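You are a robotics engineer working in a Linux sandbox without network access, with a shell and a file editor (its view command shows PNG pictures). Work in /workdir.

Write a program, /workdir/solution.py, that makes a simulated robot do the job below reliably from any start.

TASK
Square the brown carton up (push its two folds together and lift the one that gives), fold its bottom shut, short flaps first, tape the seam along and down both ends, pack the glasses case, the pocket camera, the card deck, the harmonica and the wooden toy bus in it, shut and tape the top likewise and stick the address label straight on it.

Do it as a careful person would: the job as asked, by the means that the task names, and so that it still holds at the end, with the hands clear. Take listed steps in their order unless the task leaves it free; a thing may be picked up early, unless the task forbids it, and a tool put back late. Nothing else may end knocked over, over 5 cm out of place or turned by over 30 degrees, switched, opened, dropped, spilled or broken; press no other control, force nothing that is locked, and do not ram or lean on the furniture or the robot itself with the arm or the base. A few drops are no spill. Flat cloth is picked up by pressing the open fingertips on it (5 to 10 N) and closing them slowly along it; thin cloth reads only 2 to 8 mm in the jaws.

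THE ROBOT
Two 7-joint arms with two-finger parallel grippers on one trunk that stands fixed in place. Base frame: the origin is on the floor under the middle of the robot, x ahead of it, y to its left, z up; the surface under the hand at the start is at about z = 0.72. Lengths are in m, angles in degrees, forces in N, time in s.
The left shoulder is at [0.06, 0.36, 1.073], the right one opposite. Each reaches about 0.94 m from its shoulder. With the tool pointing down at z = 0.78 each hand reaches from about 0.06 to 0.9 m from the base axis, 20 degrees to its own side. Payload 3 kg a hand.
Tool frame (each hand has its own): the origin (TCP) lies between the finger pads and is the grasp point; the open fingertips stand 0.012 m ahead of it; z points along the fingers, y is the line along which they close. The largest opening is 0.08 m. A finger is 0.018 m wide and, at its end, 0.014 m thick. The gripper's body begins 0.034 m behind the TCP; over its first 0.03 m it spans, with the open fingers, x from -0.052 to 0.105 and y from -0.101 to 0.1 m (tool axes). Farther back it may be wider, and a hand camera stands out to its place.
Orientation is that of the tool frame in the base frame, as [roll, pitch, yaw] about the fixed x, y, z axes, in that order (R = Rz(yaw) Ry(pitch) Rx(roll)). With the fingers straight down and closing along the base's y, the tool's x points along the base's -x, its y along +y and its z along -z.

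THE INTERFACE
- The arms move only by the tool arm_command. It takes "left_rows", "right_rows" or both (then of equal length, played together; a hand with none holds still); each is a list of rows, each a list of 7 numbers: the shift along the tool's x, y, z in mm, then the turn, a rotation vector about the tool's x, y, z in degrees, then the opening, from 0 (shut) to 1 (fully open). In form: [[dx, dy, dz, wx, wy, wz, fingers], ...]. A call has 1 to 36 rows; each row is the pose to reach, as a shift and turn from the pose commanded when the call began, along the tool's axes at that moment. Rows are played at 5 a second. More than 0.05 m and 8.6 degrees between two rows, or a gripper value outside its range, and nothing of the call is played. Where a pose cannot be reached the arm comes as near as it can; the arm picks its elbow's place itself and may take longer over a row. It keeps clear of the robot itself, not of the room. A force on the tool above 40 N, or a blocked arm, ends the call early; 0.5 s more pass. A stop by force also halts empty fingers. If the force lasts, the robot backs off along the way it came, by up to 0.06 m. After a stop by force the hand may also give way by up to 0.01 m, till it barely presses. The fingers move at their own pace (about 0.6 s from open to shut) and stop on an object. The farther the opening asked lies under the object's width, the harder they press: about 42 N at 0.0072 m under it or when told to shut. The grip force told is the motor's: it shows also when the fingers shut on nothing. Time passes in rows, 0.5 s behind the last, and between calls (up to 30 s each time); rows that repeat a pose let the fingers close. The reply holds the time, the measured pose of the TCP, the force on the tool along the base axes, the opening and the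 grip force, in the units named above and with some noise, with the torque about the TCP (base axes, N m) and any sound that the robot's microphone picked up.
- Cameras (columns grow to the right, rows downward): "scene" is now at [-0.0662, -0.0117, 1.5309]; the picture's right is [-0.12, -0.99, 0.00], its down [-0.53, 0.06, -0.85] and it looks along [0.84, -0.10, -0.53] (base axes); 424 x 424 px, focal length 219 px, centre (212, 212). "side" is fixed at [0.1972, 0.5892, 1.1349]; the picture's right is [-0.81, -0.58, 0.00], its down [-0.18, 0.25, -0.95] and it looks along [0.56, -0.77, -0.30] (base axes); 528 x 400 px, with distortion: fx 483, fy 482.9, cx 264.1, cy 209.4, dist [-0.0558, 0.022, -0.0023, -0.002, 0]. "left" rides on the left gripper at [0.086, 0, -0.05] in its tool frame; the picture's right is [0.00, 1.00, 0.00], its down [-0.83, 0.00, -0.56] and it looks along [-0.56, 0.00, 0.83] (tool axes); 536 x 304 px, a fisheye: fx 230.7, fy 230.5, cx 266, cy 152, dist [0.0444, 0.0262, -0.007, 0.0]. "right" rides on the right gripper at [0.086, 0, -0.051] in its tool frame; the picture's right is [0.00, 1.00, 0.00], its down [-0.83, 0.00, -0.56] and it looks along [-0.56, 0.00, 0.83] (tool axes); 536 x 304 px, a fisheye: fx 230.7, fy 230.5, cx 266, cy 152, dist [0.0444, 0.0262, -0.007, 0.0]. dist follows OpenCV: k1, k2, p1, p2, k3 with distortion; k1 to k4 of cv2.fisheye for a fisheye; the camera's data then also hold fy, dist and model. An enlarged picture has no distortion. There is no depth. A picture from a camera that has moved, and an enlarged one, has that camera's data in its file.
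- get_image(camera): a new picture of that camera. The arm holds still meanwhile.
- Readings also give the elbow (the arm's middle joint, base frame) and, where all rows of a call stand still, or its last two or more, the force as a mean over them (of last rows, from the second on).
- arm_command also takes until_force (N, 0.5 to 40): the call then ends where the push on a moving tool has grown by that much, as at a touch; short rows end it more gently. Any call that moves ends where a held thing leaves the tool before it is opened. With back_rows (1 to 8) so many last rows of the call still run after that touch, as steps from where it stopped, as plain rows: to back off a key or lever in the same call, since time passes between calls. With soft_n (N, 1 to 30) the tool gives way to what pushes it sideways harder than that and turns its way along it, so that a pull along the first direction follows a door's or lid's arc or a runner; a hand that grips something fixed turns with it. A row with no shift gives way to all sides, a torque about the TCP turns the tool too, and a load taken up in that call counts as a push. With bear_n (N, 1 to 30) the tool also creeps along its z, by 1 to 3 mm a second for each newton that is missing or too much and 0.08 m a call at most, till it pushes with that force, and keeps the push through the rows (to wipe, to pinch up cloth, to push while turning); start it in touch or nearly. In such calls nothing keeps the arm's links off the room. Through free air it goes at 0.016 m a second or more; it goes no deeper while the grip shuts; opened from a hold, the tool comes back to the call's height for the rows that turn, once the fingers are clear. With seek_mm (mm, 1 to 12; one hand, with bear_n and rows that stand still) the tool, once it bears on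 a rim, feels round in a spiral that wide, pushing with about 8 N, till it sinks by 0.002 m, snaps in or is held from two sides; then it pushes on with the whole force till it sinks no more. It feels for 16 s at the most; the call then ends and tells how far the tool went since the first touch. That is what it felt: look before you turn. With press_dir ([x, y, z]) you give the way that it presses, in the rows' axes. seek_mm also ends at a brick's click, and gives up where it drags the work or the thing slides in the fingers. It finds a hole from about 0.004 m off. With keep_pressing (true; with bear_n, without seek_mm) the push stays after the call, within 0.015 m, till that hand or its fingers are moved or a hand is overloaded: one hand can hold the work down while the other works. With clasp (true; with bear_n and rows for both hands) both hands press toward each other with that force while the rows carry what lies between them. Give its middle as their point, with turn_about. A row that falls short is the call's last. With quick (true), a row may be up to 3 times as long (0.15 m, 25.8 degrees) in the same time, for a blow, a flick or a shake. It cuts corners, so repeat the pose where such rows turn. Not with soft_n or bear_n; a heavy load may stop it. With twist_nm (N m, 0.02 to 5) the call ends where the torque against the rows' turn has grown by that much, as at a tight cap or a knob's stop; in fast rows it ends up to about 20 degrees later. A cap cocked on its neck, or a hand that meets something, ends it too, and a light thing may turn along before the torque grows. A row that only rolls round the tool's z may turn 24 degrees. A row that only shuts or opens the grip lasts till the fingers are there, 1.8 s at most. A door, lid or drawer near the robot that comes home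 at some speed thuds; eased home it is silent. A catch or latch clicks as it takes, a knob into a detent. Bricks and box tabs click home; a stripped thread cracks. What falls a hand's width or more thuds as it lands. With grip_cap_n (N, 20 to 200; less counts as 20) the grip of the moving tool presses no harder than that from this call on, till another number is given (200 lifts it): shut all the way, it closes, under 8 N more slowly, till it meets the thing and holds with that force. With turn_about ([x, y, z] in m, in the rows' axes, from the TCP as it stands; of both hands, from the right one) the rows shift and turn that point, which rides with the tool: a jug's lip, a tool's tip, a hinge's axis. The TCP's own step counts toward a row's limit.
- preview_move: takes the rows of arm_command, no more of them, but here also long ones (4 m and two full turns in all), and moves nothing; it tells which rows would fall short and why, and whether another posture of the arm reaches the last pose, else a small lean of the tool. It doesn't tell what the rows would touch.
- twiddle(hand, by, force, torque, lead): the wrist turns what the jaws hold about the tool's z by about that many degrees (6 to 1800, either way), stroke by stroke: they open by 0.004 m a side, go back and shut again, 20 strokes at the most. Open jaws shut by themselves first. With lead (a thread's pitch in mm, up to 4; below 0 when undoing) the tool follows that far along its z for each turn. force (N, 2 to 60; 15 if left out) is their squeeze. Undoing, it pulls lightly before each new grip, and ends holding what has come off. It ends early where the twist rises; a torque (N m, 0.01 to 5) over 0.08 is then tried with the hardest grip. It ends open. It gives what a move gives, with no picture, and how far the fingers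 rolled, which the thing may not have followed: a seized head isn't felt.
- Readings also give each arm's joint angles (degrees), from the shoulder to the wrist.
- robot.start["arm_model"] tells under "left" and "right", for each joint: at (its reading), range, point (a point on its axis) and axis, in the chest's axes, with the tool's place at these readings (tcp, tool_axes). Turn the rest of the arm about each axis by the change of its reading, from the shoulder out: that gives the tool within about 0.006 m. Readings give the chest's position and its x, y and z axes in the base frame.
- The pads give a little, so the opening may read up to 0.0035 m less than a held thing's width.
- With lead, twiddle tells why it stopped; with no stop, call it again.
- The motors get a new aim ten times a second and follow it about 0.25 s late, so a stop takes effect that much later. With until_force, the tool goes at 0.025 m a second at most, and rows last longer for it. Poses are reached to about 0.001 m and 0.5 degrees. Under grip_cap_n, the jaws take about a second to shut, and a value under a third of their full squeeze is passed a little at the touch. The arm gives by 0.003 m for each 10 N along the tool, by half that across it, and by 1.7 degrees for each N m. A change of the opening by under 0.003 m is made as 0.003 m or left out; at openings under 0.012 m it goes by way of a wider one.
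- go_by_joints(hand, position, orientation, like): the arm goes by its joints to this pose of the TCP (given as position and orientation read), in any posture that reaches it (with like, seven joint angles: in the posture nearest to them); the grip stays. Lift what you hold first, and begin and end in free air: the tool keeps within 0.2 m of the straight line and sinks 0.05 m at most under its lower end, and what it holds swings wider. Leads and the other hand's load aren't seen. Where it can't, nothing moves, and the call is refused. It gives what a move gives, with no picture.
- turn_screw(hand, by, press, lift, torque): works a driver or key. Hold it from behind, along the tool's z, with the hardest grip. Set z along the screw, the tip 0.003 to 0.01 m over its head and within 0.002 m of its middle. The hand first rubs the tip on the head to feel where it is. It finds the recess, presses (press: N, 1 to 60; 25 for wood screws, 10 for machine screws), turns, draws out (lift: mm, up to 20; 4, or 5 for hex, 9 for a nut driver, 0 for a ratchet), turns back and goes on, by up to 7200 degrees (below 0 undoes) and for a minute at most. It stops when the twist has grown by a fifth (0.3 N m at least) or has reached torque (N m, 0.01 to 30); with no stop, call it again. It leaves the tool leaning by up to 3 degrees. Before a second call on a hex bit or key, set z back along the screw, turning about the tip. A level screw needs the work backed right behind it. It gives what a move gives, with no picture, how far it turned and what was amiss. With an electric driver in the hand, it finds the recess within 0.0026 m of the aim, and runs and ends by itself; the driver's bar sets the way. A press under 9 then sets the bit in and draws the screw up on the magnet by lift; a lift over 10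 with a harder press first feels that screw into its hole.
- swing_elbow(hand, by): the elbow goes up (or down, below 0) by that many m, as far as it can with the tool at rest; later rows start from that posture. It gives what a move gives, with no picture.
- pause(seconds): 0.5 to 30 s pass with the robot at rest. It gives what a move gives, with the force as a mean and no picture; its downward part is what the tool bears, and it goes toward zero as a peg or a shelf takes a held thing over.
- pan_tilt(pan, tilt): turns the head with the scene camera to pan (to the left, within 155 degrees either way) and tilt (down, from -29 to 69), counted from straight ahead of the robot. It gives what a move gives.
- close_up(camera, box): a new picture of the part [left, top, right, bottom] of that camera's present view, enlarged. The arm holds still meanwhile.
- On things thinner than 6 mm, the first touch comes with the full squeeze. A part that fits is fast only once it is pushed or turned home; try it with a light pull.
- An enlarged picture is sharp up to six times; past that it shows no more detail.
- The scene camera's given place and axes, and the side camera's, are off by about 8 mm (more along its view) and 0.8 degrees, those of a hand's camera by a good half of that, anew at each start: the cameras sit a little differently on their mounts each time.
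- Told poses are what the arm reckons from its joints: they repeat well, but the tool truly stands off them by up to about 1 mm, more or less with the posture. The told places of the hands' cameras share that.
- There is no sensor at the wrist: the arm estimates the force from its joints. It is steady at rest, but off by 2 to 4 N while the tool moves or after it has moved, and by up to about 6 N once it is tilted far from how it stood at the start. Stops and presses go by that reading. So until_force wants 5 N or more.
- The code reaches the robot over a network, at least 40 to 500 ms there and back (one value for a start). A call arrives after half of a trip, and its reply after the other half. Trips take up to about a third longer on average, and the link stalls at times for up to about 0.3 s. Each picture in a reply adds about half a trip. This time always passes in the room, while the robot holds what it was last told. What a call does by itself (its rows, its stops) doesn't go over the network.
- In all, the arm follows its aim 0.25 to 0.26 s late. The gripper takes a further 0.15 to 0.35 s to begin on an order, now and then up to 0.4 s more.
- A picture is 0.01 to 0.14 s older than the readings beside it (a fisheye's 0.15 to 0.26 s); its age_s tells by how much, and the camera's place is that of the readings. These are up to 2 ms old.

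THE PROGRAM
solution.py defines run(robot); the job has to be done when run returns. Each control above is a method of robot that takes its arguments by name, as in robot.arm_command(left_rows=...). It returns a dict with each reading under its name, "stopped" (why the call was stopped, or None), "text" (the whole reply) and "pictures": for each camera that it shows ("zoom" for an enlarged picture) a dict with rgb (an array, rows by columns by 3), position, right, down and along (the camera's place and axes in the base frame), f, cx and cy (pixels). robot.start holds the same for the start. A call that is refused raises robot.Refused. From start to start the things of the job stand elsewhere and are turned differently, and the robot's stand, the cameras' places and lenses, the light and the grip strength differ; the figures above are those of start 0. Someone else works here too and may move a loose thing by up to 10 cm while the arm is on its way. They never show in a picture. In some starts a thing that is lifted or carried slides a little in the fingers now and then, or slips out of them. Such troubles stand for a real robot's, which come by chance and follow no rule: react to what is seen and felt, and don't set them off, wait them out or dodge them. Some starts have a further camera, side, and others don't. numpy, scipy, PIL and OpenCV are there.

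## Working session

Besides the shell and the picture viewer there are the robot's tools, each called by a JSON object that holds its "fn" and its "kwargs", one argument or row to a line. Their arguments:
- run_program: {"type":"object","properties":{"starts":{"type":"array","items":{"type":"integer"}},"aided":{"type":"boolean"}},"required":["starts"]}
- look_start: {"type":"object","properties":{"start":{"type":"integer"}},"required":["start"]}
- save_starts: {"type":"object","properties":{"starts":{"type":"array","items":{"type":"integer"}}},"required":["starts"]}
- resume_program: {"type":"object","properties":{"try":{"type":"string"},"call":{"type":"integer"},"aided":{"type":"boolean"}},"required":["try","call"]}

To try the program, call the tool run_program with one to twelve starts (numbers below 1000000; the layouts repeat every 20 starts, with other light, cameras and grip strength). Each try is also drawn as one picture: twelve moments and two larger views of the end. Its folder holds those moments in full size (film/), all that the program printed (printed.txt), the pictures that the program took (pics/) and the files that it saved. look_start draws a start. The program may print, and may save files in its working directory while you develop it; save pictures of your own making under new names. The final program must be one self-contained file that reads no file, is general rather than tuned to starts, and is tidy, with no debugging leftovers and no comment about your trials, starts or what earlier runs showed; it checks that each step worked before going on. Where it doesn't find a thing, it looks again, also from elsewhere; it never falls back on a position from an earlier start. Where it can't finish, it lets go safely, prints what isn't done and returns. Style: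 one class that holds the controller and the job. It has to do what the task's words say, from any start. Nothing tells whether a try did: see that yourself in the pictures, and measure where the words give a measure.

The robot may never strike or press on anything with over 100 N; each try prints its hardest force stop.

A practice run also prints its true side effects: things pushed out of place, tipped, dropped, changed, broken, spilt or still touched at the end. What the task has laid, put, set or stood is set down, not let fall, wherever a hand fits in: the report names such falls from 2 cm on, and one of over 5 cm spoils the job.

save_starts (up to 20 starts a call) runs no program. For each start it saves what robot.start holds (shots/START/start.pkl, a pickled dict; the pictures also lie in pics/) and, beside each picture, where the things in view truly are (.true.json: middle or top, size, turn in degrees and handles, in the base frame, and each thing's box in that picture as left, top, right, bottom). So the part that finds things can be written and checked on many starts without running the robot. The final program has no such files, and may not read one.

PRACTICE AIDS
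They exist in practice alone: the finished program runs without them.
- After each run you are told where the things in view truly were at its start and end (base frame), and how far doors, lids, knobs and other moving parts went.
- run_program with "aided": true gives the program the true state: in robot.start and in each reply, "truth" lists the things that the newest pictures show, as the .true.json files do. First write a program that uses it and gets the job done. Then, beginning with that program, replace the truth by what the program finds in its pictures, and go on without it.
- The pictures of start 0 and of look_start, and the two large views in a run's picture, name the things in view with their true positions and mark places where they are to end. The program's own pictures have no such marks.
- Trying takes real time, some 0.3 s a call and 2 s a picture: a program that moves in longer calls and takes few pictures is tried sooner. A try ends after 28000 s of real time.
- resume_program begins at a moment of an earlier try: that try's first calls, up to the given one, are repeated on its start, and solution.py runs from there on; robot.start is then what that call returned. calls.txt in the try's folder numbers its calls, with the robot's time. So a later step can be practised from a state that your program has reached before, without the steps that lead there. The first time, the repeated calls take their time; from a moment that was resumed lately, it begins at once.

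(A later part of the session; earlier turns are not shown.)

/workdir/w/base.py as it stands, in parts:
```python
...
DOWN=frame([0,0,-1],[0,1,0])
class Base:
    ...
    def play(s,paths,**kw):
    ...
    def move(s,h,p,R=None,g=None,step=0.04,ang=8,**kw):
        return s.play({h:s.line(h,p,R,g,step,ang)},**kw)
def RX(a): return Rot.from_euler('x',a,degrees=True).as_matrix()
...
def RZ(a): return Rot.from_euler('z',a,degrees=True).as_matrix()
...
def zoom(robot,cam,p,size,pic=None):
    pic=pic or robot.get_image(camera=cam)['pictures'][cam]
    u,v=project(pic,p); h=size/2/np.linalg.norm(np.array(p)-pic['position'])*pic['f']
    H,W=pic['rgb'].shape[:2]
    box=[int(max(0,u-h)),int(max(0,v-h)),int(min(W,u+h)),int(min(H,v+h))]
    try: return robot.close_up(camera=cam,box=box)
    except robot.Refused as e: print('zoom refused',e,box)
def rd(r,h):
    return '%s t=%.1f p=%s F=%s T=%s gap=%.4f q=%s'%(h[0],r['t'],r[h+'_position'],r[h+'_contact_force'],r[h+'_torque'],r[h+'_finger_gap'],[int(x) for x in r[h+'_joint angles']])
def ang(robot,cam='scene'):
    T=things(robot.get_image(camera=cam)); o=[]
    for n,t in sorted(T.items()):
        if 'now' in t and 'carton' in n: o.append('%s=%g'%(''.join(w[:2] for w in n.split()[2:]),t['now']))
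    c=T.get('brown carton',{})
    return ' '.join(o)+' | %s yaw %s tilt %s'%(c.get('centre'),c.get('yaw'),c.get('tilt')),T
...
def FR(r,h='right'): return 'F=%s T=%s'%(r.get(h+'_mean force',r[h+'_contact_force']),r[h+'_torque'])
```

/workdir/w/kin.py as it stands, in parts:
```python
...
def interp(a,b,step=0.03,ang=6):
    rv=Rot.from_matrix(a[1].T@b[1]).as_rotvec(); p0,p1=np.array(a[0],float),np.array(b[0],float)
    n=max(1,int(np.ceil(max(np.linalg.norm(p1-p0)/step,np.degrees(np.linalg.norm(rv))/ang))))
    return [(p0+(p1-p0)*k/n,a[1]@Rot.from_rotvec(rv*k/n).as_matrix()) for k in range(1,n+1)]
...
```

{"fn": "run_program", "kwargs": {
  "starts": [1],
  "aided": true
}}

```text
start 1: the program ran to its end; ended at 54 s after 54 calls; force stops 0; side effects: none; picture: runs/014_start1/film.png
truly, at the start (base frame, m): brown carton middle [0.705, -0.11, 0.731], turned -90.0 degrees; glasses case middle [0.87, 0.12, 0.746], turned -90.0 degrees; brown carton inside top [0.66, -0.11, 0.812], turned -90.0 degrees; pocket camera middle [0.77, 0.195, 0.743], turned -90.0 degrees; card deck middle [0.77, 0.074, 0.738], turned -90.0 degrees; harmonica middle [0.66, 0.12, 0.739], turned -90.0 degrees; wooden toy bus middle [0.695, -0.465, 0.746], turned -90.0 degrees; address label middle [0.825, -0.475, 0.804], turned -90.0 degrees; brown carton back bottom flap middle [0.614, -0.27, 0.74], turned to 0.0 degrees (shut 90.0, open 0.0); brown carton front bottom flap middle [0.614, -0.11, 0.731], turned to 0.0 degrees (shut 90.0, open 0.0); brown carton left bottom flap middle [0.618, -0.08, 0.737], turned to 0.0 degrees (shut 90.0, open 0.0); brown carton back wall middle [0.705, -0.27, 0.74], turned to 178.0 degrees (shut 90.0, open 0.0); brown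 carton left wall middle [0.705, -0.08, 0.737], turned to 2.0 degrees (shut 90.0, open 0.0); green work board middle [0.735, -0.21, 0.724], turned -90.0 degrees; brown carton back top flap middle [0.796, -0.27, 0.74], turned to 0.0 degrees (shut 90.0, open 0.0); brown carton left top flap middle [0.792, -0.08, 0.737], turned to 0.0 degrees (shut 90.0, open 0.0)
truly, at the end (base frame, m): brown carton middle [0.704, -0.161, 0.731], turned -91.0 degrees; glasses case middle [0.87, 0.12, 0.746], turned -90.0 degrees; brown carton inside top [0.659, -0.159, 0.812], turned -91.0 degrees; pocket camera middle [0.77, 0.195, 0.743], turned -90.0 degrees; card deck middle [0.77, 0.074, 0.738], turned -90.0 degrees; harmonica middle [0.66, 0.12, 0.739], turned -90.0 degrees; wooden toy bus middle [0.695, -0.465, 0.746], turned -90.0 degrees; address label middle [0.825, -0.475, 0.804], turned -90.0 degrees; brown carton back wall middle [0.702, -0.237, 0.875], turned to 118.8 degrees (shut 90.0, open 0.0); brown carton back bottom flap middle [0.611, -0.235, 0.875], turned to 0.0 degrees (shut 90.0, open 0.0); brown carton back top flap middle [0.793, -0.24, 0.875], turned to 0.0 degrees (shut 90.0, open 0.0); brown carton right wall middle [0.7, -0.311, 0.802], turned to 61.2 degrees (shut 90.0, open 0.0); brown carton right bottom flap middle [0.613, -0.308, 0.802], turned to -0.0 degrees (shut 90.0, open 0.0); brown carton right top flap middle [0.787, -0.313, 0.802], turned to -0.0 degrees (shut 90.0, open 0.0); brown carton left wall middle [0.706, -0.087, 0.804], turned to 61.2 degrees (shut 90.0, open 0.0); brown carton left bottom flap middle [0.618, -0.085, 0.804], turned to 0.0 degrees (shut 90.0, open 0.0)
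truly, parts that move: brown carton back bottom flap turns from 90 (shut) to 0 (open) degrees: 0 at the start, 0 to 0 on the way, 0 at the end; brown carton front bottom flap turns from 90 (shut) to 0 (open) degrees: 0 at the start, 0 to 0.3 on the way, 0.3 at the end; brown carton left bottom flap turns from 90 (shut) to 0 (open) degrees: 0 at the start, 0 to 0 on the way, 0 at the end; brown carton back wall turns from 90 (shut) to 0 (open) degrees: 178 at the start, 61.8 to 178 on the way, 118.8 at the end; brown carton left wall turns from 90 (shut) to 0 (open) degrees: 2 at the start, 2 to 118.2 on the way, 61.2 at the end; brown carton back top flap turns from 90 (shut) to 0 (open) degrees: 0 at the start, 0 to 0 on the way, 0 at the end; brown carton left top flap turns from 90 (shut) to 0 (open) degrees: 0 at the start, 0 to 0 on the way, 0 at the end; brown carton front top flap turns from 90 (shut) to 0 (open) degrees: 0 at the start, 0 to 0 on the way, 0 at the end
5 FL=[0.19, 27.3, 4.38] FR=[-1.25, -27.64, 0.81] 
10 FL=[0.04, 22.08, 3.13] FR=[0.2, -21.69, 0.28] =10.4 ribofl=-0 | [0.706, -0.11, 0.731] yaw -90.0 tilt 0
17 FL=[-0.08, 18.27, 2.81] FR=[0.42, -18.19, 1.48] 
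25 FL=[0.17, 13.68, 1.51] FR=[-0.64, -12.02, 1.38] =25.7 ribofl=-0 | [0.706, -0.114, 0.731] yaw -90.0 tilt 0
35 FL=[-0.19, 9.78, -0.63] FR=[-0.92, -8.03, 2.6] 
45 FL=[-0.38, 7.72, 0.61] FR=[-0.53, -7.01, 2.76] =46.2 ribofl=-0 | [0.705, -0.139, 0.732] yaw -90.0 tilt 0
55 FL=[0.1, 6.4, -0.84] FR=[-0.81, -5.65, 3.19] 
65 FL=[-1.2, 6.98, -0.35] FR=[-1.03, -5.59, 4.53] =67.4 ribofl=-0 | [0.706, -0.169, 0.734] yaw -90.0 tilt 2
75 FL=[-0.7, 5.59, -1.85] FR=[-0.22, -7.33, 4.51] =77.3 ribofl=-0 | [0.706, -0.17, 0.735] yaw -90.0 tilt 2
76 FL=[0.91, -1.08, -0.32] FR=[-0.01, -4.79, 6.64] =76.8 ribofl=-0 riwa=76.8 | [0.706, -0.169, 0.731] yaw -90.0 tilt 0
83 FL=[1.23, -1.15, 0.04] FR=[-0.83, -4.36, 3.32] =83.6 ribofl=-0 riwa=83.6 | [0.706, -0.169, 0.731] yaw -90.0 tilt 0
90 FL=[-0.34, -0.73, -0.5] FR=[0.13, -2.91, 3.48] =90.5 ribofl=-0 riwa=90.5 | [0.706, -0.169, 0.731] yaw -90.0 tilt 0
100 FL=[1.71, -1.56, -0.47] FR=[-1.52, -3.14, 1.43] =99.9 ribofl=-0 riwa=99.9 | [0.705, -0.167, 0.731] yaw -90.0 tilt 0
110 FL=[0.33, -1.09, -0.2] FR=[0.32, -3.17, 1.2] =108.9 ribofl=-0 riwa=108.9 | [0.705, -0.164, 0.731] yaw -90.0 tilt 0
120 FL=[-0.27, -1.66, -0.75] FR=[-1.05, -1.92, 0.06] =118 ribofl=-0 riwa=118 | [0.705, -0.161, 0.731] yaw -91.0 tilt 0
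babofl=0 batofl=0 bawa=118.8 lebofl=0 lewa=61.2 ribofl=-0 ritofl=-0 riwa=61.2 | [0.704, -0.161, 0.731] yaw -91.0 tilt 0
```

```bash
cd /workdir; ls; ls runs; cat w/base.py
```

```text
pics
runs
shots
solution.py
start0
w
002_start0
003_start1
004_start1
005_start1
006_start1
007_start1
008_start1
009_start1
010_start1
011_start1
012_start1
013_start1
014_start1
import numpy as np, cv2, pickle
from scipy.spatial.transform import Rotation as Rot

def unit(v):
    v=np.asarray(v,float); return v/np.linalg.norm(v)
def frame(z,y=None,x=None):
    z=unit(z)
    if y is not None:
        y=np.asarray(y,float); y=unit(y-z*(y@z)); x=np.cross(y,z)
    else:
        x=np.asarray(x,float); x=unit(x-z*(x@z)); y=np.cross(z,x)
    return np.column_stack([x,y,z])
DOWN=frame([0,0,-1],[0,1,0])
class Base:
    def __init__(s,robot):
        s.r=robot; s.last=robot.start; s.P={}; s.R={}; s.g={}
        for h in('left','right'): s.sync(h); s.g[h]=min(1,s.last[h+'_finger_gap']/0.08)
    def sync(s,h):
        s.P[h]=np.array(s.last[h+'_position'],float); s.R[h]=Rot.from_euler('xyz',s.last[h+'_orientation'],degrees=True).as_matrix()
    def rows(s,h,poses):
        P0,R0=s.P[h],s.R[h]
        return [[*map(float,R0.T@(p-P0)*1000),*map(float,Rot.from_matrix(R0.T@R).as_rotvec(degrees=True)),float(g)] for p,R,g in poses]
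    def line(s,h,p,R=None,g=None,step=0.04,ang=8,n=None):
        p=np.asarray(p,float); R=s.R[h] if R is None else R; g=s.g[h] if g is None else g
        rv=Rot.from_matrix(s.R[h].T@R).as_rotvec()
        n=n or max(1,int(np.ceil(max(np.linalg.norm(p-s.P[h])/step,np.degrees(np.linalg.norm(rv))/ang))))
        return [(s.P[h]+(p-s.P[h])*k/n, s.R[h]@Rot.from_rotvec(rv*k/n).as_matrix(), g) for k in range(1,n+1)]
    def play(s,paths,**kw):
        n=max(len(p) for p in paths.values())
        paths={h:p+[p[-1]]*(n-len(p)) for h,p in paths.items()}
        for i in range(0,n,36):
            s.last=s.r.arm_command(**{h+'_rows':s.rows(h,p[i:i+36]) for h,p in paths.items()},**kw)
            for h,p in paths.items(): s.P[h],s.R[h],s.g[h]=p[i:i+36][-1]
            extra=[l for l in s.last['text'].split('\n') if not l.startswith(('t:','left_','right_','chest','head pan','left joints allow','right joints allow','stops so far'))]
            if extra: print('NOTE',' / '.join(extra)[:330])
            for h in paths:
                e=np.linalg.norm(s.P[h]-s.last[h+'_position'])
                if e>0.022 and not s.last['stopped']: print('OFF',h,np.round(s.P[h],3),s.last[h+'_position'])
            if s.last['stopped'] or any('short' in l for l in extra):
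                for h in paths: s.sync(h)
                break
        return s.last
    def move(s,h,p,R=None,g=None,step=0.04,ang=8,**kw):
        return s.play({h:s.line(h,p,R,g,step,ang)},**kw)
def RX(a): return Rot.from_euler('x',a,degrees=True).as_matrix()
def RY(a): return Rot.from_euler('y',a,degrees=True).as_matrix()
def RZ(a): return Rot.from_euler('z',a,degrees=True).as_matrix()
def project(pic,p):
    d=np.asarray(p,float)-np.array(pic['position']); x,y,z=d@pic['right'],d@pic['down'],d@pic['along']
    fy=pic.get('fy',pic['f'])
    if pic.get('model')=='fisheye':
        r=np.hypot(x,y); t=np.arctan2(r,z); k=pic['dist']; td=t*(1+k[0]*t**2+k[1]*t**4+k[2]*t**6+k[3]*t**8); sc=td/np.maximum(r,1e-9)
        return np.stack([pic['cx']+pic['f']*x*sc,pic['cy']+fy*y*sc],-1)
    return np.stack([pic['cx']+pic['f']*x/z,pic['cy']+fy*y/z],-1)
def things(r):
    t=r.get('truth',[]); t=t['things'] if isinstance(t,dict) else t
    return {x['name']:x for x in t}
def zoom(robot,cam,p,size,pic=None):
    pic=pic or robot.get_image(camera=cam)['pictures'][cam]
    u,v=project(pic,p); h=size/2/np.linalg.norm(np.array(p)-pic['position'])*pic['f']
    H,W=pic['rgb'].shape[:2]
    box=[int(max(0,u-h)),int(max(0,v-h)),int(min(W,u+h)),int(min(H,v+h))]
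    try: return robot.close_up(camera=cam,box=box)
    except robot.Refused as e: print('zoom refused',e,box)
def rd(r,h):
    return '%s t=%.1f p=%s F=%s T=%s gap=%.4f q=%s'%(h[0],r['t'],r[h+'_position'],r[h+'_contact_force'],r[h+'_torque'],r[h+'_finger_gap'],[int(x) for x in r[h+'_joint angles']])
def ang(robot,cam='scene'):
    T=things(robot.get_image(camera=cam)); o=[]
    for n,t in sorted(T.items()):
        if 'now' in t and 'carton' in n: o.append('%s=%g'%(''.join(w[:2] for w in n.split()[2:]),t['now']))
    c=T.get('brown carton',{})
    return ' '.join(o)+' | %s yaw %s tilt %s'%(c.get('centre'),c.get('yaw'),c.get('tilt')),T
def F(r): return 'FL=%s FR=%s'%(r.get('left_mean force',r['left_contact_force']),r.get('right_mean force',r['right_contact_force']))
def gunframe(psi,al):
    s=RZ(psi)@np.array([1,0,0]); a=np.radians(al); z=np.array([0,0,1.])
    u=np.sin(a)*s-np.cos(a)*z; v=-np.cos(a)*s-np.sin(a)*z
    return np.column_stack([u,v,np.cross(u,v)])
def FR(r,h='right'): return 'F=%s T=%s'%(r.get(h+'_mean force',r[h+'_contact_force']),r[h+'_torque'])
```

```bash
cd /workdir; sed -n '/^def run/,$p' runs/014_start1/solution.py; cat runs/014_start1/printed.txt | tail -60; ls runs/014_start1 runs/014_start1/pics; cat runs/014_start1/calls.txt | tail -30
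```

```text
def run(robot):
    b=Base(robot)
    robot.pan_tilt(pan=-10,tilt=45)
    x=0.668; zb=0.729
    def poses(th,fl,fr,shift,lamL,lamR,back=0):
        t=np.radians(th)
        A=np.array([x,0.0-shift,zb+0.0035]); C=A+[0,-0.22-0.16*np.cos(t),0.16*np.sin(t)]
        RL=RX(-lamL)@RZ(-90)@DOWN; RR=RX(-lamR)@RZ(90)@DOWN
        l=np.radians(lamL)
        pl=np.array([x,A[1]+0.009+0.004*np.sin(2*l)+back,zb+0.0138+0.0055*np.sin(l)])+np.array(fl)/1800
        r=0.003*np.sin(min(t,np.pi/2))
        pr=C-RR@np.array([-0.009-r,0,0.0045])+np.array(fr)/[1800,1800,3000]
        return (pl,RL,0.0),(pr,RR,0.0)
    def go(*a,n=4,**k):
        L,R=poses(*a,**k); n=max(n,len(b.line('left',*L)),len(b.line('right',*R)))
        b.play({'left':b.line('left',*L,n=n),'right':b.line('right',*R,n=n)})
    L,R=poses(2,[0,12,0],[0,-12,0],0,0,0)
    b.play({'left':b.line('left',L[0]+[0,0,0.06],L[1],0.0),'right':b.line('right',R[0]+[0,0,0.06],R[1],0.0)})
    b.play({'left':b.line('left',*L,step=0.01),'right':b.line('right',*R,step=0.01)})
    go(2,[0,-31,0],[0,31,0],0,0,0,n=10)
    for th,P,T,shift,lamL,lamR in ((5,28,0,0,0,0),(10,22,1,0,0,0),(17,18,2,0,0,3),(25,14,3,0.005,0,8),(35,11,3,0.015,0,16),(45,10,3,0.03,6,25),(55,10,3,0.045,13,33),(65,11,3,0.06,20,38),(75,13,3,0.06,25,40)):
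        t=np.radians(th); fr=np.array([0,P*np.cos(t)+T*np.sin(t),-P*np.sin(t)+T*np.cos(t)])
        go(th,[0,-fr[1]*(1 if th<30 else 0.6),0],fr,shift,lamL,lamR)
        r=robot.pause(seconds=0.5); print(th,F(r),ang(robot)[0].split('lewa')[-1] if th in(10,25,45,65,75) else '')
    zoom(robot,'scene',[0.66,-0.17,0.82],0.45)
    for th,P,back in ((76,13,0.02),(83,10,0.04),(90,8,0.07),(100,6,0.1),(110,5,0.12),(120,4,0.14)):
        t=np.radians(th); T=3; fr=np.array([0,P*np.cos(t)+T*np.sin(t),-P*np.sin(t)+T*np.cos(t)])
        L,R=poses(th,[0,0,0],fr,0.06,25,40)
        b.play({'left':b.line('left',L[0]+[0,back,back],n=4),'right':b.line('right',*R,n=4)})
        r=robot.pause(seconds=0.5); print(th,F(r),ang(robot)[0].split('lewa')[-1])
    zoom(robot,'scene',[0.66,-0.17,0.82],0.45)
    b.move('right',b.P['right']+[0,-0.06,0.06],step=0.008); robot.pause(seconds=1); print(ang(robot)[0])
    zoom(robot,'scene',[0.66,-0.17,0.82],0.45)
5 FL=[0.19, 27.3, 4.38] FR=[-1.25, -27.64, 0.81] 
10 FL=[0.04, 22.08, 3.13] FR=[0.2, -21.69, 0.28] =10.4 ribofl=-0 | [0.706, -0.11, 0.731] yaw -90.0 tilt 0
17 FL=[-0.08, 18.27, 2.81] FR=[0.42, -18.19, 1.48] 
25 FL=[0.17, 13.68, 1.51] FR=[-0.64, -12.02, 1.38] =25.7 ribofl=-0 | [0.706, -0.114, 0.731] yaw -90.0 tilt 0
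35 FL=[-0.19, 9.78, -0.63] FR=[-0.92, -8.03, 2.6] 
45 FL=[-0.38, 7.72, 0.61] FR=[-0.53, -7.01, 2.76] =46.2 ribofl=-0 | [0.705, -0.139, 0.732] yaw -90.0 tilt 0
55 FL=[0.1, 6.4, -0.84] FR=[-0.81, -5.65, 3.19] 
65 FL=[-1.2, 6.98, -0.35] FR=[-1.03, -5.59, 4.53] =67.4 ribofl=-0 | [0.706, -0.169, 0.734] yaw -90.0 tilt 2
75 FL=[-0.7, 5.59, -1.85] FR=[-0.22, -7.33, 4.51] =77.3 ribofl=-0 | [0.706, -0.17, 0.735] yaw -90.0 tilt 2
76 FL=[0.91, -1.08, -0.32] FR=[-0.01, -4.79, 6.64] =76.8 ribofl=-0 riwa=76.8 | [0.706, -0.169, 0.731] yaw -90.0 tilt 0
83 FL=[1.23, -1.15, 0.04] FR=[-0.83, -4.36, 3.32] =83.6 ribofl=-0 riwa=83.6 | [0.706, -0.169, 0.731] yaw -90.0 tilt 0
90 FL=[-0.34, -0.73, -0.5] FR=[0.13, -2.91, 3.48] =90.5 ribofl=-0 riwa=90.5 | [0.706, -0.169, 0.731] yaw -90.0 tilt 0
100 FL=[1.71, -1.56, -0.47] FR=[-1.52, -3.14, 1.43] =99.9 ribofl=-0 riwa=99.9 | [0.705, -0.167, 0.731] yaw -90.0 tilt 0
110 FL=[0.33, -1.09, -0.2] FR=[0.32, -3.17, 1.2] =108.9 ribofl=-0 riwa=108.9 | [0.705, -0.164, 0.731] yaw -90.0 tilt 0
120 FL=[-0.27, -1.66, -0.75] FR=[-1.05, -1.92, 0.06] =118 ribofl=-0 riwa=118 | [0.705, -0.161, 0.731] yaw -91.0 tilt 0
babofl=0 batofl=0 bawa=118.8 lebofl=0 lewa=61.2 ribofl=-0 ritofl=-0 riwa=61.2 | [0.704, -0.161, 0.731] yaw -91.0 tilt 0
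runs/014_start1:
calls.txt
film
film.png
pics
printed.txt
solution.py

runs/014_start1/pics:
000_left.json
000_left.png
000_right.json
000_right.png
000_scene.json
000_scene.png
000_side.json
000_side.png
011_scene.json
011_scene.png
017_scene.json
017_scene.png
023_scene.json
023_scene.png
029_scene.json
029_scene.png
032_scene.json
032_scene.png
033_scene.json
033_scene.png
034_zoom.json
034_zoom.png
037_scene.json
037_scene.png
040_scene.json
040_scene.png
043_scene.json
043_scene.png
046_scene.json
046_scene.png
049_scene.json
049_scene.png
052_scene.json
052_scene.png
053_scene.json
053_scene.png
054_zoom.json
054_zoom.png
057_scene.json
057_scene.png
058_scene.json
058_scene.png
059_zoom.json
059_zoom.png
25 31.1 s arm_command
26 32.2 s pause
27 32.3 s get_image
28 32.5 s get_image
29 32.6 s close_up
30 34.1 s arm_command
31 35.2 s pause
32 35.3 s get_image
33 36.8 s arm_command
34 37.9 s pause
35 38.0 s get_image
36 39.4 s arm_command
37 40.5 s pause
38 40.6 s get_image
39 42.1 s arm_command
40 43.2 s pause
41 43.3 s get_image
42 44.8 s arm_command
43 45.9 s pause
44 46.0 s get_image
45 47.4 s arm_command
46 48.5 s pause
47 48.6 s get_image
48 48.8 s get_image
49 48.9 s close_up
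50 51.8 s arm_command
51 53.4 s pause
52 53.6 s get_image
53 53.8 s get_image
54 53.9 s close_up
```

```bash
cd /workdir; cat w/show.py; python w/show.py runs/014_start1/pics/034_zoom.png runs/014_start1/pics/054_zoom.png runs/014_start1/pics/059_zoom.png -c 3 -w 560; cat runs/014_start1/pics/058_scene.json | head -c 1500; ls shots/1 shots/1/pics
```

```text
import sys,glob,os; sys.path.insert(0,'/workdir/w')
from mont import *
import argparse
ap=argparse.ArgumentParser(); ap.add_argument('files',nargs='+'); ap.add_argument('-c',type=int,default=3); ap.add_argument('-s',type=float,default=1); ap.add_argument('-g',type=float,default=1); ap.add_argument('-r',action='store_true'); ap.add_argument('-o',default='/workdir/w/v.png'); ap.add_argument('-w',type=int,default=0)
a=ap.parse_args()
ims=[]
for f in a.files:
    i=np.array(Image.open(f).convert('RGB'))
    if a.g!=1: i=(255*(i/255.)**a.g).astype(np.uint8)
    if a.r: i=np.ascontiguousarray(i[::-1,::-1])
    s=a.w/i.shape[1] if a.w else a.s
    if s!=1: i=cv2.resize(i,None,fx=s,fy=s,interpolation=cv2.INTER_AREA if s<1 else cv2.INTER_CUBIC)
    ims.append(i)
M=mont(ims,min(a.c,len(ims)),[os.path.basename(f)[:-4] for f in a.files]); Image.fromarray(M).save(a.o); print(M.shape)
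(560, 1680, 3)
{"position": [-0.0766, -0.0153, 1.5096], "right": [-0.1722, -0.9851, 0.0], "down": [-0.6967, 0.1218, -0.7069], "along": [0.6964, -0.1217, -0.7073], "f": 169.9, "cx": 212.0, "cy": 212.0, "age_s": 0.022}shots/1:
pics
start.pkl

shots/1/pics:
000_left.json
000_left.png
000_left.true.json
000_right.json
000_right.png
000_right.true.json
000_scene.json
000_scene.png
000_scene.true.json
000_side.json
000_side.png
000_side.true.json
```

View /workdir/w/v.png

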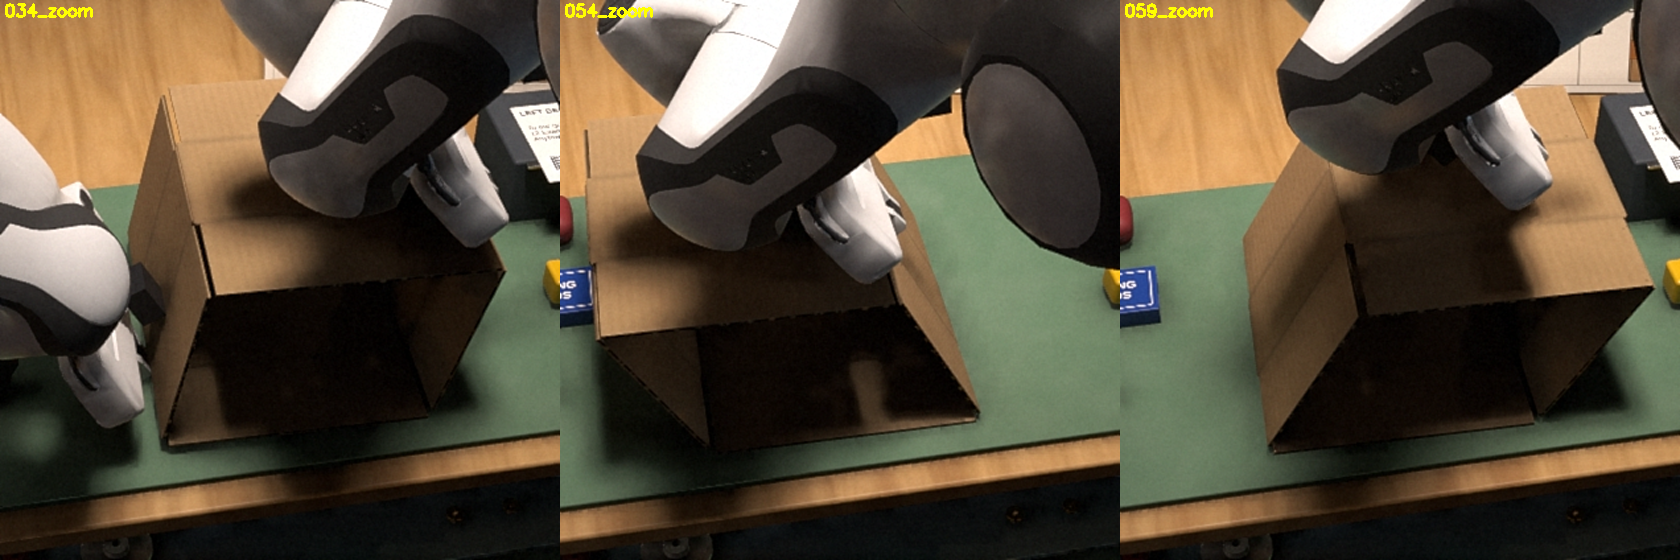

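```bash
cd /workdir
cat w/kin.py; cat w/base.py > solution.py; cat >> solution.py <<'EOF'
def run(robot):
    b=Base(robot)
    x=0.668; zb=0.729
    print(rd(robot.start,'right'))
    robot.pause(seconds=30)
    def B():
        s,T=ang(robot); print(s); return T['brown carton']['centre'][1]-0.11, float(s.split('riwa=')[1].split()[0]) if 'riwa=' in s else float(s.split('lewa=')[1].split()[0])
    b.move('right',b.P['right']+[0,-0.07,0.03],step=0.008); b.move('right',b.P['right']+[0,-0.06,0.01],step=0.008); robot.pause(seconds=1)
    yB,th0=B()
    RR=RZ(90)@DOWN
    def tip(yB,th,pre=0.0,off=0.0,r=0.145):
        t=np.radians(th); d=np.array([0,-np.cos(t),np.sin(t)]); n=np.array([0,-np.sin(t),-np.cos(t)])
        c=np.array([x+0.02,yB,zb+0.0035])+d*(r-pre)+n*(0.0035+off)
        return c+[0,-0.009,0.012]
    for top in (135,150,160):
        RR=RX(-30)@RZ(90)@DOWN
        b.move('right',[x+0.02,yB-0.12,0.93],RR)
        def pose(th,pre=0,off=0):
            lean=np.interp(th,[60,90,120],[30,12,0]); R=RX(-lean)@RZ(90)@DOWN
            t=np.radians(th); d=np.array([0,-np.cos(t),np.sin(t)]); n=np.array([0,-np.sin(t),-np.cos(t)])
            c=np.array([x+0.02,yB,zb+0.0035])+d*(0.148-pre)+n*(0.0035+off)
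            return c-R@np.array([-0.008,0,0.011]),R,0.0
        p=pose(th0,0,0.015); b.move('right',p[0],p[1],step=0.02)
        path=[pose(th,np.interp(th,[th0,th0+15,110,130],[0,0.004,0.004,0])) for th in np.arange(th0,top+0.1,(top-th0)/30)]
        for k in range(0,len(path),8):
            r=b.play({'right':path[k:k+8]}); print(FR(r),ang(robot)[0].split('lewa')[-1])
        zoom(robot,'scene',[0.66,-0.12,0.80],0.55)
        back=[pose(th) for th in np.arange(top,69,-4)]
        b.play({'right':back}); b.move('right',b.P['right']+[0,-0.04,0.03]); robot.pause(seconds=1)
        yB,th0=B()
    zoom(robot,'scene',[0.66,-0.12,0.80],0.55)
EOF
```

```text
import numpy as np, pickle
from scipy.spatial.transform import Rotation as Rot
from base import *
ST=pickle.load(open('/workdir/shots/0/start.pkl','rb'))
CH=np.array([0,0,1.073])
def rodr(a,t):
    K=np.array([[0,-a[2],a[1]],[a[2],0,-a[0]],[-a[1],a[0],0]]); return np.eye(3)+np.sin(t)*K+(1-np.cos(t))*K@K
class Arm:
    def __init__(s,h,st=ST):
        m=st['arm_model'][h]; s.h=h
        s.q0=np.array(m['at']); s.rng=np.array(m['range']); s.pt=np.array(m['point'])+CH; s.ax=np.array([unit(a) for a in m['axis']])
        s.tcp=np.array(m['tcp'])+CH; s.R0=Rot.from_matrix(np.array(m['tool_axes']).T).as_matrix()
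    def fk(s,q,full=False):
        R=np.eye(3); t=np.zeros(3); P=[];A=[]
        for i in range(7):
            P.append(R@s.pt[i]+t); A.append(R@s.ax[i])
            Q=rodr(s.ax[i],np.radians(q[i]-s.q0[i]))
            t=t+R@(s.pt[i]-Q@s.pt[i]); R=R@Q
        p=R@s.tcp+t; Rt=R@s.R0
        return (p,Rt,np.array(P),np.array(A)) if full else (p,Rt)
    def ik(s,p,R,q,it=60,margin=3,centre=0.0):
        q=np.array(q,float); lo,hi=s.rng[:,0]+margin,s.rng[:,1]-margin
        for k in range(it):
            pp,RR,P,A=s.fk(q,True)
            e=np.r_[p-pp,0.3*Rot.from_matrix(R@RR.T).as_rotvec()]
            if np.linalg.norm(e)<2e-4 and (centre==0 or k>8): break
            J=np.vstack([np.cross(A,pp-P).T,0.3*A.T])
            w=np.ones(7)
            for _ in range(3):
                Jw=J*w; Ji=Jw.T@np.linalg.inv(Jw@Jw.T+1e-4*np.eye(6))
                dq=w*(Ji@e)
                if centre:
                    u=(q-(lo+hi)/2)/((hi-lo)/2); g=-centre*u**5
                    dq+=w*((np.eye(7)-Ji@Jw)@g)
                bad=((q<=lo+1e-6)&(dq<0))|((q>=hi-1e-6)&(dq>0))
                if not (bad&(w>0)).any(): break
                w[bad]=0
            dq=np.degrees(dq); dq*=min(1,15/max(1e-9,abs(dq).max()))
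            q=np.clip(q+dq,lo,hi)
        pp,RR=s.fk(q)
        return q,np.linalg.norm(p-pp),np.degrees(np.linalg.norm(Rot.from_matrix(R@RR.T).as_rotvec()))
    def solve(s,p,R,n=12,seed=0):
        rs=np.random.RandomState(seed); out=[]
        for k in range(n):
            q0=s.q0 if k==0 else s.rng[:,0]+rs.rand(7)*(s.rng[:,1]-s.rng[:,0])
            q,ep,er=s.ik(np.array(p,float),R,q0)
            if ep<1e-3 and er<0.5: out.append(q)
        return out
    def track(s,poses,q=None,centre=0.1):
        q=s.q0 if q is None else q; out=[]
        for p,R in poses:
            q,ep,er=s.ik(np.array(p,float),R,q,centre=centre,it=25); out.append((q,ep,er))
        return out
ARM={h:Arm(h) for h in('left','right')}
def RX(a): return Rot.from_euler('x',a,degrees=True).as_matrix()
def RY(a): return Rot.from_euler('y',a,degrees=True).as_matrix()
def RZ(a): return Rot.from_euler('z',a,degrees=True).as_matrix()
def interp(a,b,step=0.03,ang=6):
    rv=Rot.from_matrix(a[1].T@b[1]).as_rotvec(); p0,p1=np.array(a[0],float),np.array(b[0],float)
    n=max(1,int(np.ceil(max(np.linalg.norm(p1-p0)/step,np.degrees(np.linalg.norm(rv))/ang))))
    return [(p0+(p1-p0)*k/n,a[1]@Rot.from_rotvec(rv*k/n).as_matrix()) for k in range(1,n+1)]
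def check(h,keys,q=None,verbose=True):
    A=ARM[h]; q=A.q0 if q is None else q; cur=A.fk(q); worst=0
    for k in keys:
        o=A.track(interp(cur,k),q); q=o[-1][0]; cur=k
        ep=max(x[1] for x in o); er=max(x[2] for x in o); worst=max(worst,ep)
        if verbose:
            P=A.fk(q,True)[2]
            print(h,np.round(k[0],3),'q',np.round(q).astype(int),'err %.0fmm %.0fdeg'%(ep*1e3,er),'elbow',np.round(P[3],2),'wrist',np.round(P[5],2),'d=%.3f'%np.linalg.norm(P[5]-P[0]))
    return q,worst
```

{"fn": "resume_program", "kwargs": {
  "try": "014_start1",
  "call": 49,
  "aided": true
}}

```text
start 1: the program crashed; ended at 135 s after 50 calls; force stops 4, the hardest at 62 N; side effects: parcel right is still touched; picture: runs/015_start1/film.png
truly, at the start (base frame, m): brown carton middle [0.705, -0.11, 0.731], turned -90.0 degrees; glasses case middle [0.87, 0.12, 0.746], turned -90.0 degrees; brown carton inside top [0.66, -0.11, 0.812], turned -90.0 degrees; pocket camera middle [0.77, 0.195, 0.743], turned -90.0 degrees; card deck middle [0.77, 0.074, 0.738], turned -90.0 degrees; harmonica middle [0.66, 0.12, 0.739], turned -90.0 degrees; wooden toy bus middle [0.695, -0.465, 0.746], turned -90.0 degrees; address label middle [0.825, -0.475, 0.804], turned -90.0 degrees; brown carton back bottom flap middle [0.614, -0.27, 0.74], turned to 0.0 degrees (shut 90.0, open 0.0); brown carton front bottom flap middle [0.614, -0.11, 0.731], turned to 0.0 degrees (shut 90.0, open 0.0); brown carton left bottom flap middle [0.618, -0.08, 0.737], turned to 0.0 degrees (shut 90.0, open 0.0); brown carton back wall middle [0.705, -0.27, 0.74], turned to 178.0 degrees (shut 90.0, open 0.0); brown carton left wall middle [0.705, -0.08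, 0.737], turned to 2.0 degrees (shut 90.0, open 0.0); green work board middle [0.735, -0.21, 0.724], turned -90.0 degrees; brown carton back top flap middle [0.796, -0.27, 0.74], turned to 0.0 degrees (shut 90.0, open 0.0); brown carton left top flap middle [0.792, -0.08, 0.737], turned to 0.0 degrees (shut 90.0, open 0.0)
truly, at the end (base frame, m): brown carton middle [0.713, -0.12, 0.731], turned -92.0 degrees; glasses case middle [0.87, 0.12, 0.746], turned -90.0 degrees; brown carton inside top [0.669, -0.118, 0.812], turned -92.0 degrees; pocket camera middle [0.77, 0.195, 0.743], turned -90.0 degrees; card deck middle [0.77, 0.074, 0.738], turned -90.0 degrees; harmonica middle [0.66, 0.12, 0.739], turned -90.0 degrees; wooden toy bus middle [0.695, -0.465, 0.746], turned -90.0 degrees; address label middle [0.825, -0.475, 0.804], turned -90.0 degrees; brown carton right wall middle [0.712, -0.174, 0.79], turned to 135.0 degrees (shut 90.0, open 0.0); brown carton right bottom flap middle [0.624, -0.172, 0.79], turned to 0.0 degrees (shut 90.0, open 0.0); brown carton left bottom flap middle [0.631, 0.051, 0.788], turned to 0.0 degrees (shut 90.0, open 0.0); brown carton back bottom flap middle [0.625, -0.004, 0.847], turned to 0.0 degrees (shut 90.0, open 0.0); brown carton back wall middle [0.717, -0.006, 0.847], turned to 45.0 degrees (shut 90.0, open 0.0); brown carton left wall middle [0.718, 0.048, 0.788], turned to 135.0 degrees (shut 90.0, open 0.0); brown carton right top flap middle [0.799, -0.177, 0.79], turned to 0.0 degrees (shut 90.0, open 0.0); brown carton front bottom flap middle [0.622, -0.117, 0.731], turned to 0.3 degrees (shut 90.0, open 0.0)
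truly, parts that move: brown carton back bottom flap turns from 90 (shut) to 0 (open) degrees: 0 at the start, 0 to 0 on the way, 0 at the end; brown carton front bottom flap turns from 90 (shut) to 0 (open) degrees: 0 at the start, 0 to 0.3 on the way, 0.3 at the end; brown carton left bottom flap turns from 90 (shut) to 0 (open) degrees: 0 at the start, 0 to 0 on the way, 0 at the end; brown carton back wall turns from 90 (shut) to 0 (open) degrees: 178 at the start, 45 to 178 on the way, 45 at the end; brown carton left wall turns from 90 (shut) to 0 (open) degrees: 2 at the start, 2 to 135 on the way, 135 at the end; brown carton back top flap turns from 90 (shut) to 0 (open) degrees: 0 at the start, 0 to 0 on the way, 0 at the end; brown carton left top flap turns from 90 (shut) to 0 (open) degrees: 0 at the start, 0 to 0 on the way, 0 at the end; brown carton front top flap turns from 90 (shut) to 0 (open) degrees: 0 at the start, 0 to 0 on the way, 0 at the end
yaw -91.0 tilt 0
F=[0.0, -2.4, 1.9] T=[0.06, -0.03, 0.06] =115.2 ribofl=-0 ritofl=-0 riwa=115.2 | [0.704, -0.153, 0.731] yaw -91.0 tilt 0
F=[0.6, -1.8, 1.1] T=[0.03, 0.02, 0.14] =134 ribofl=-0 ritofl=-0 riwa=134 | [0.704, -0.153, 0.731] yaw -91.0 tilt 0
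NOTE stopped in row 6 (right hand): the force on the tool passed its limit at 54 N (the readings are from after the stop); the commanded pose is now the measured one
F=[0.1, -0.6, 3.2] T=[-0.08, 0.07, 0.17] =135 ribofl=0 ritofl=0 riwa=135 | [0.707, -0.143, 0.731] yaw -91.0 tilt 0
NOTE stopped in row 2 (right hand): the force on the tool passed its limit at 62 N (the readings are from after the stop); the commanded pose is now the measured one
babofl=0 bawa=64.6 lebofl=0 lewa=115.4 ribofl=0 ritofl=0 riwa=115.4 | [0.708, -0.142, 0.731] yaw -91.0 tilt 0
F=[0.2, -0.9, 1.6] T=[-0.02, 0.04, 0.06] =125.9 ribofl=0 ritofl=0 riwa=125.9 | [0.707, -0.14, 0.731] yaw -92.0 tilt 0
F=[-0.6, -4.8, 8.7] T=[0.03, -0.02, 0.16] =135 ribofl=0 ritofl=0 riwa=135 | [0.707, -0.134, 0.731] yaw -92.0 tilt 0
NOTE stopped in row 6 (right hand): the force on the tool passed its limit at 42 N (the readings are from after the stop); the commanded pose is now the measured one
F=[-0.3, -0.6, 1.1] T=[-0.01, 0.0, 0.22] =134.5 ribofl=0 ritofl=0 riwa=134.5 | [0.711, -0.125, 0.731] yaw -92.0 tilt 0
NOTE stopped in row 3 (right hand): the force on the tool passed its limit at 48 N (the readings are from after the stop); the commanded pose is now the measured one
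F=[-0.4, -2.0, 3.2] T=[-0.09, 0.02, 0.11] =135 ribofl=0 ritofl=0 riwa=135 | [0.713, -0.12, 0.731] yaw -92.0 tilt 0
Traceback (most recent call last):
  File "solution.py", line 107, in run
    b.play({'right':back}); b.move('right',b.P['right']+[0,-0.04,0.03]); robot.pause(seconds=1)
    ~~~~~~^^^^^^^^^^^^^^^^
  File "solution.py", line 32, in play
    s.last=s.r.arm_command(**{h+'_rows':s.rows(h,p[i:i+36]) for h,p in paths.items()},**kw)
           ~~~~~~~~~~~~~~~^^^^^^^^^^^^^^^^^^^^^^^^^^^^^^^^^^^^^^^^^^^^^^^^^^^^^^^^^^^^^^^^^
Refused: row 1 steps farther than a row can; nothing moved
```

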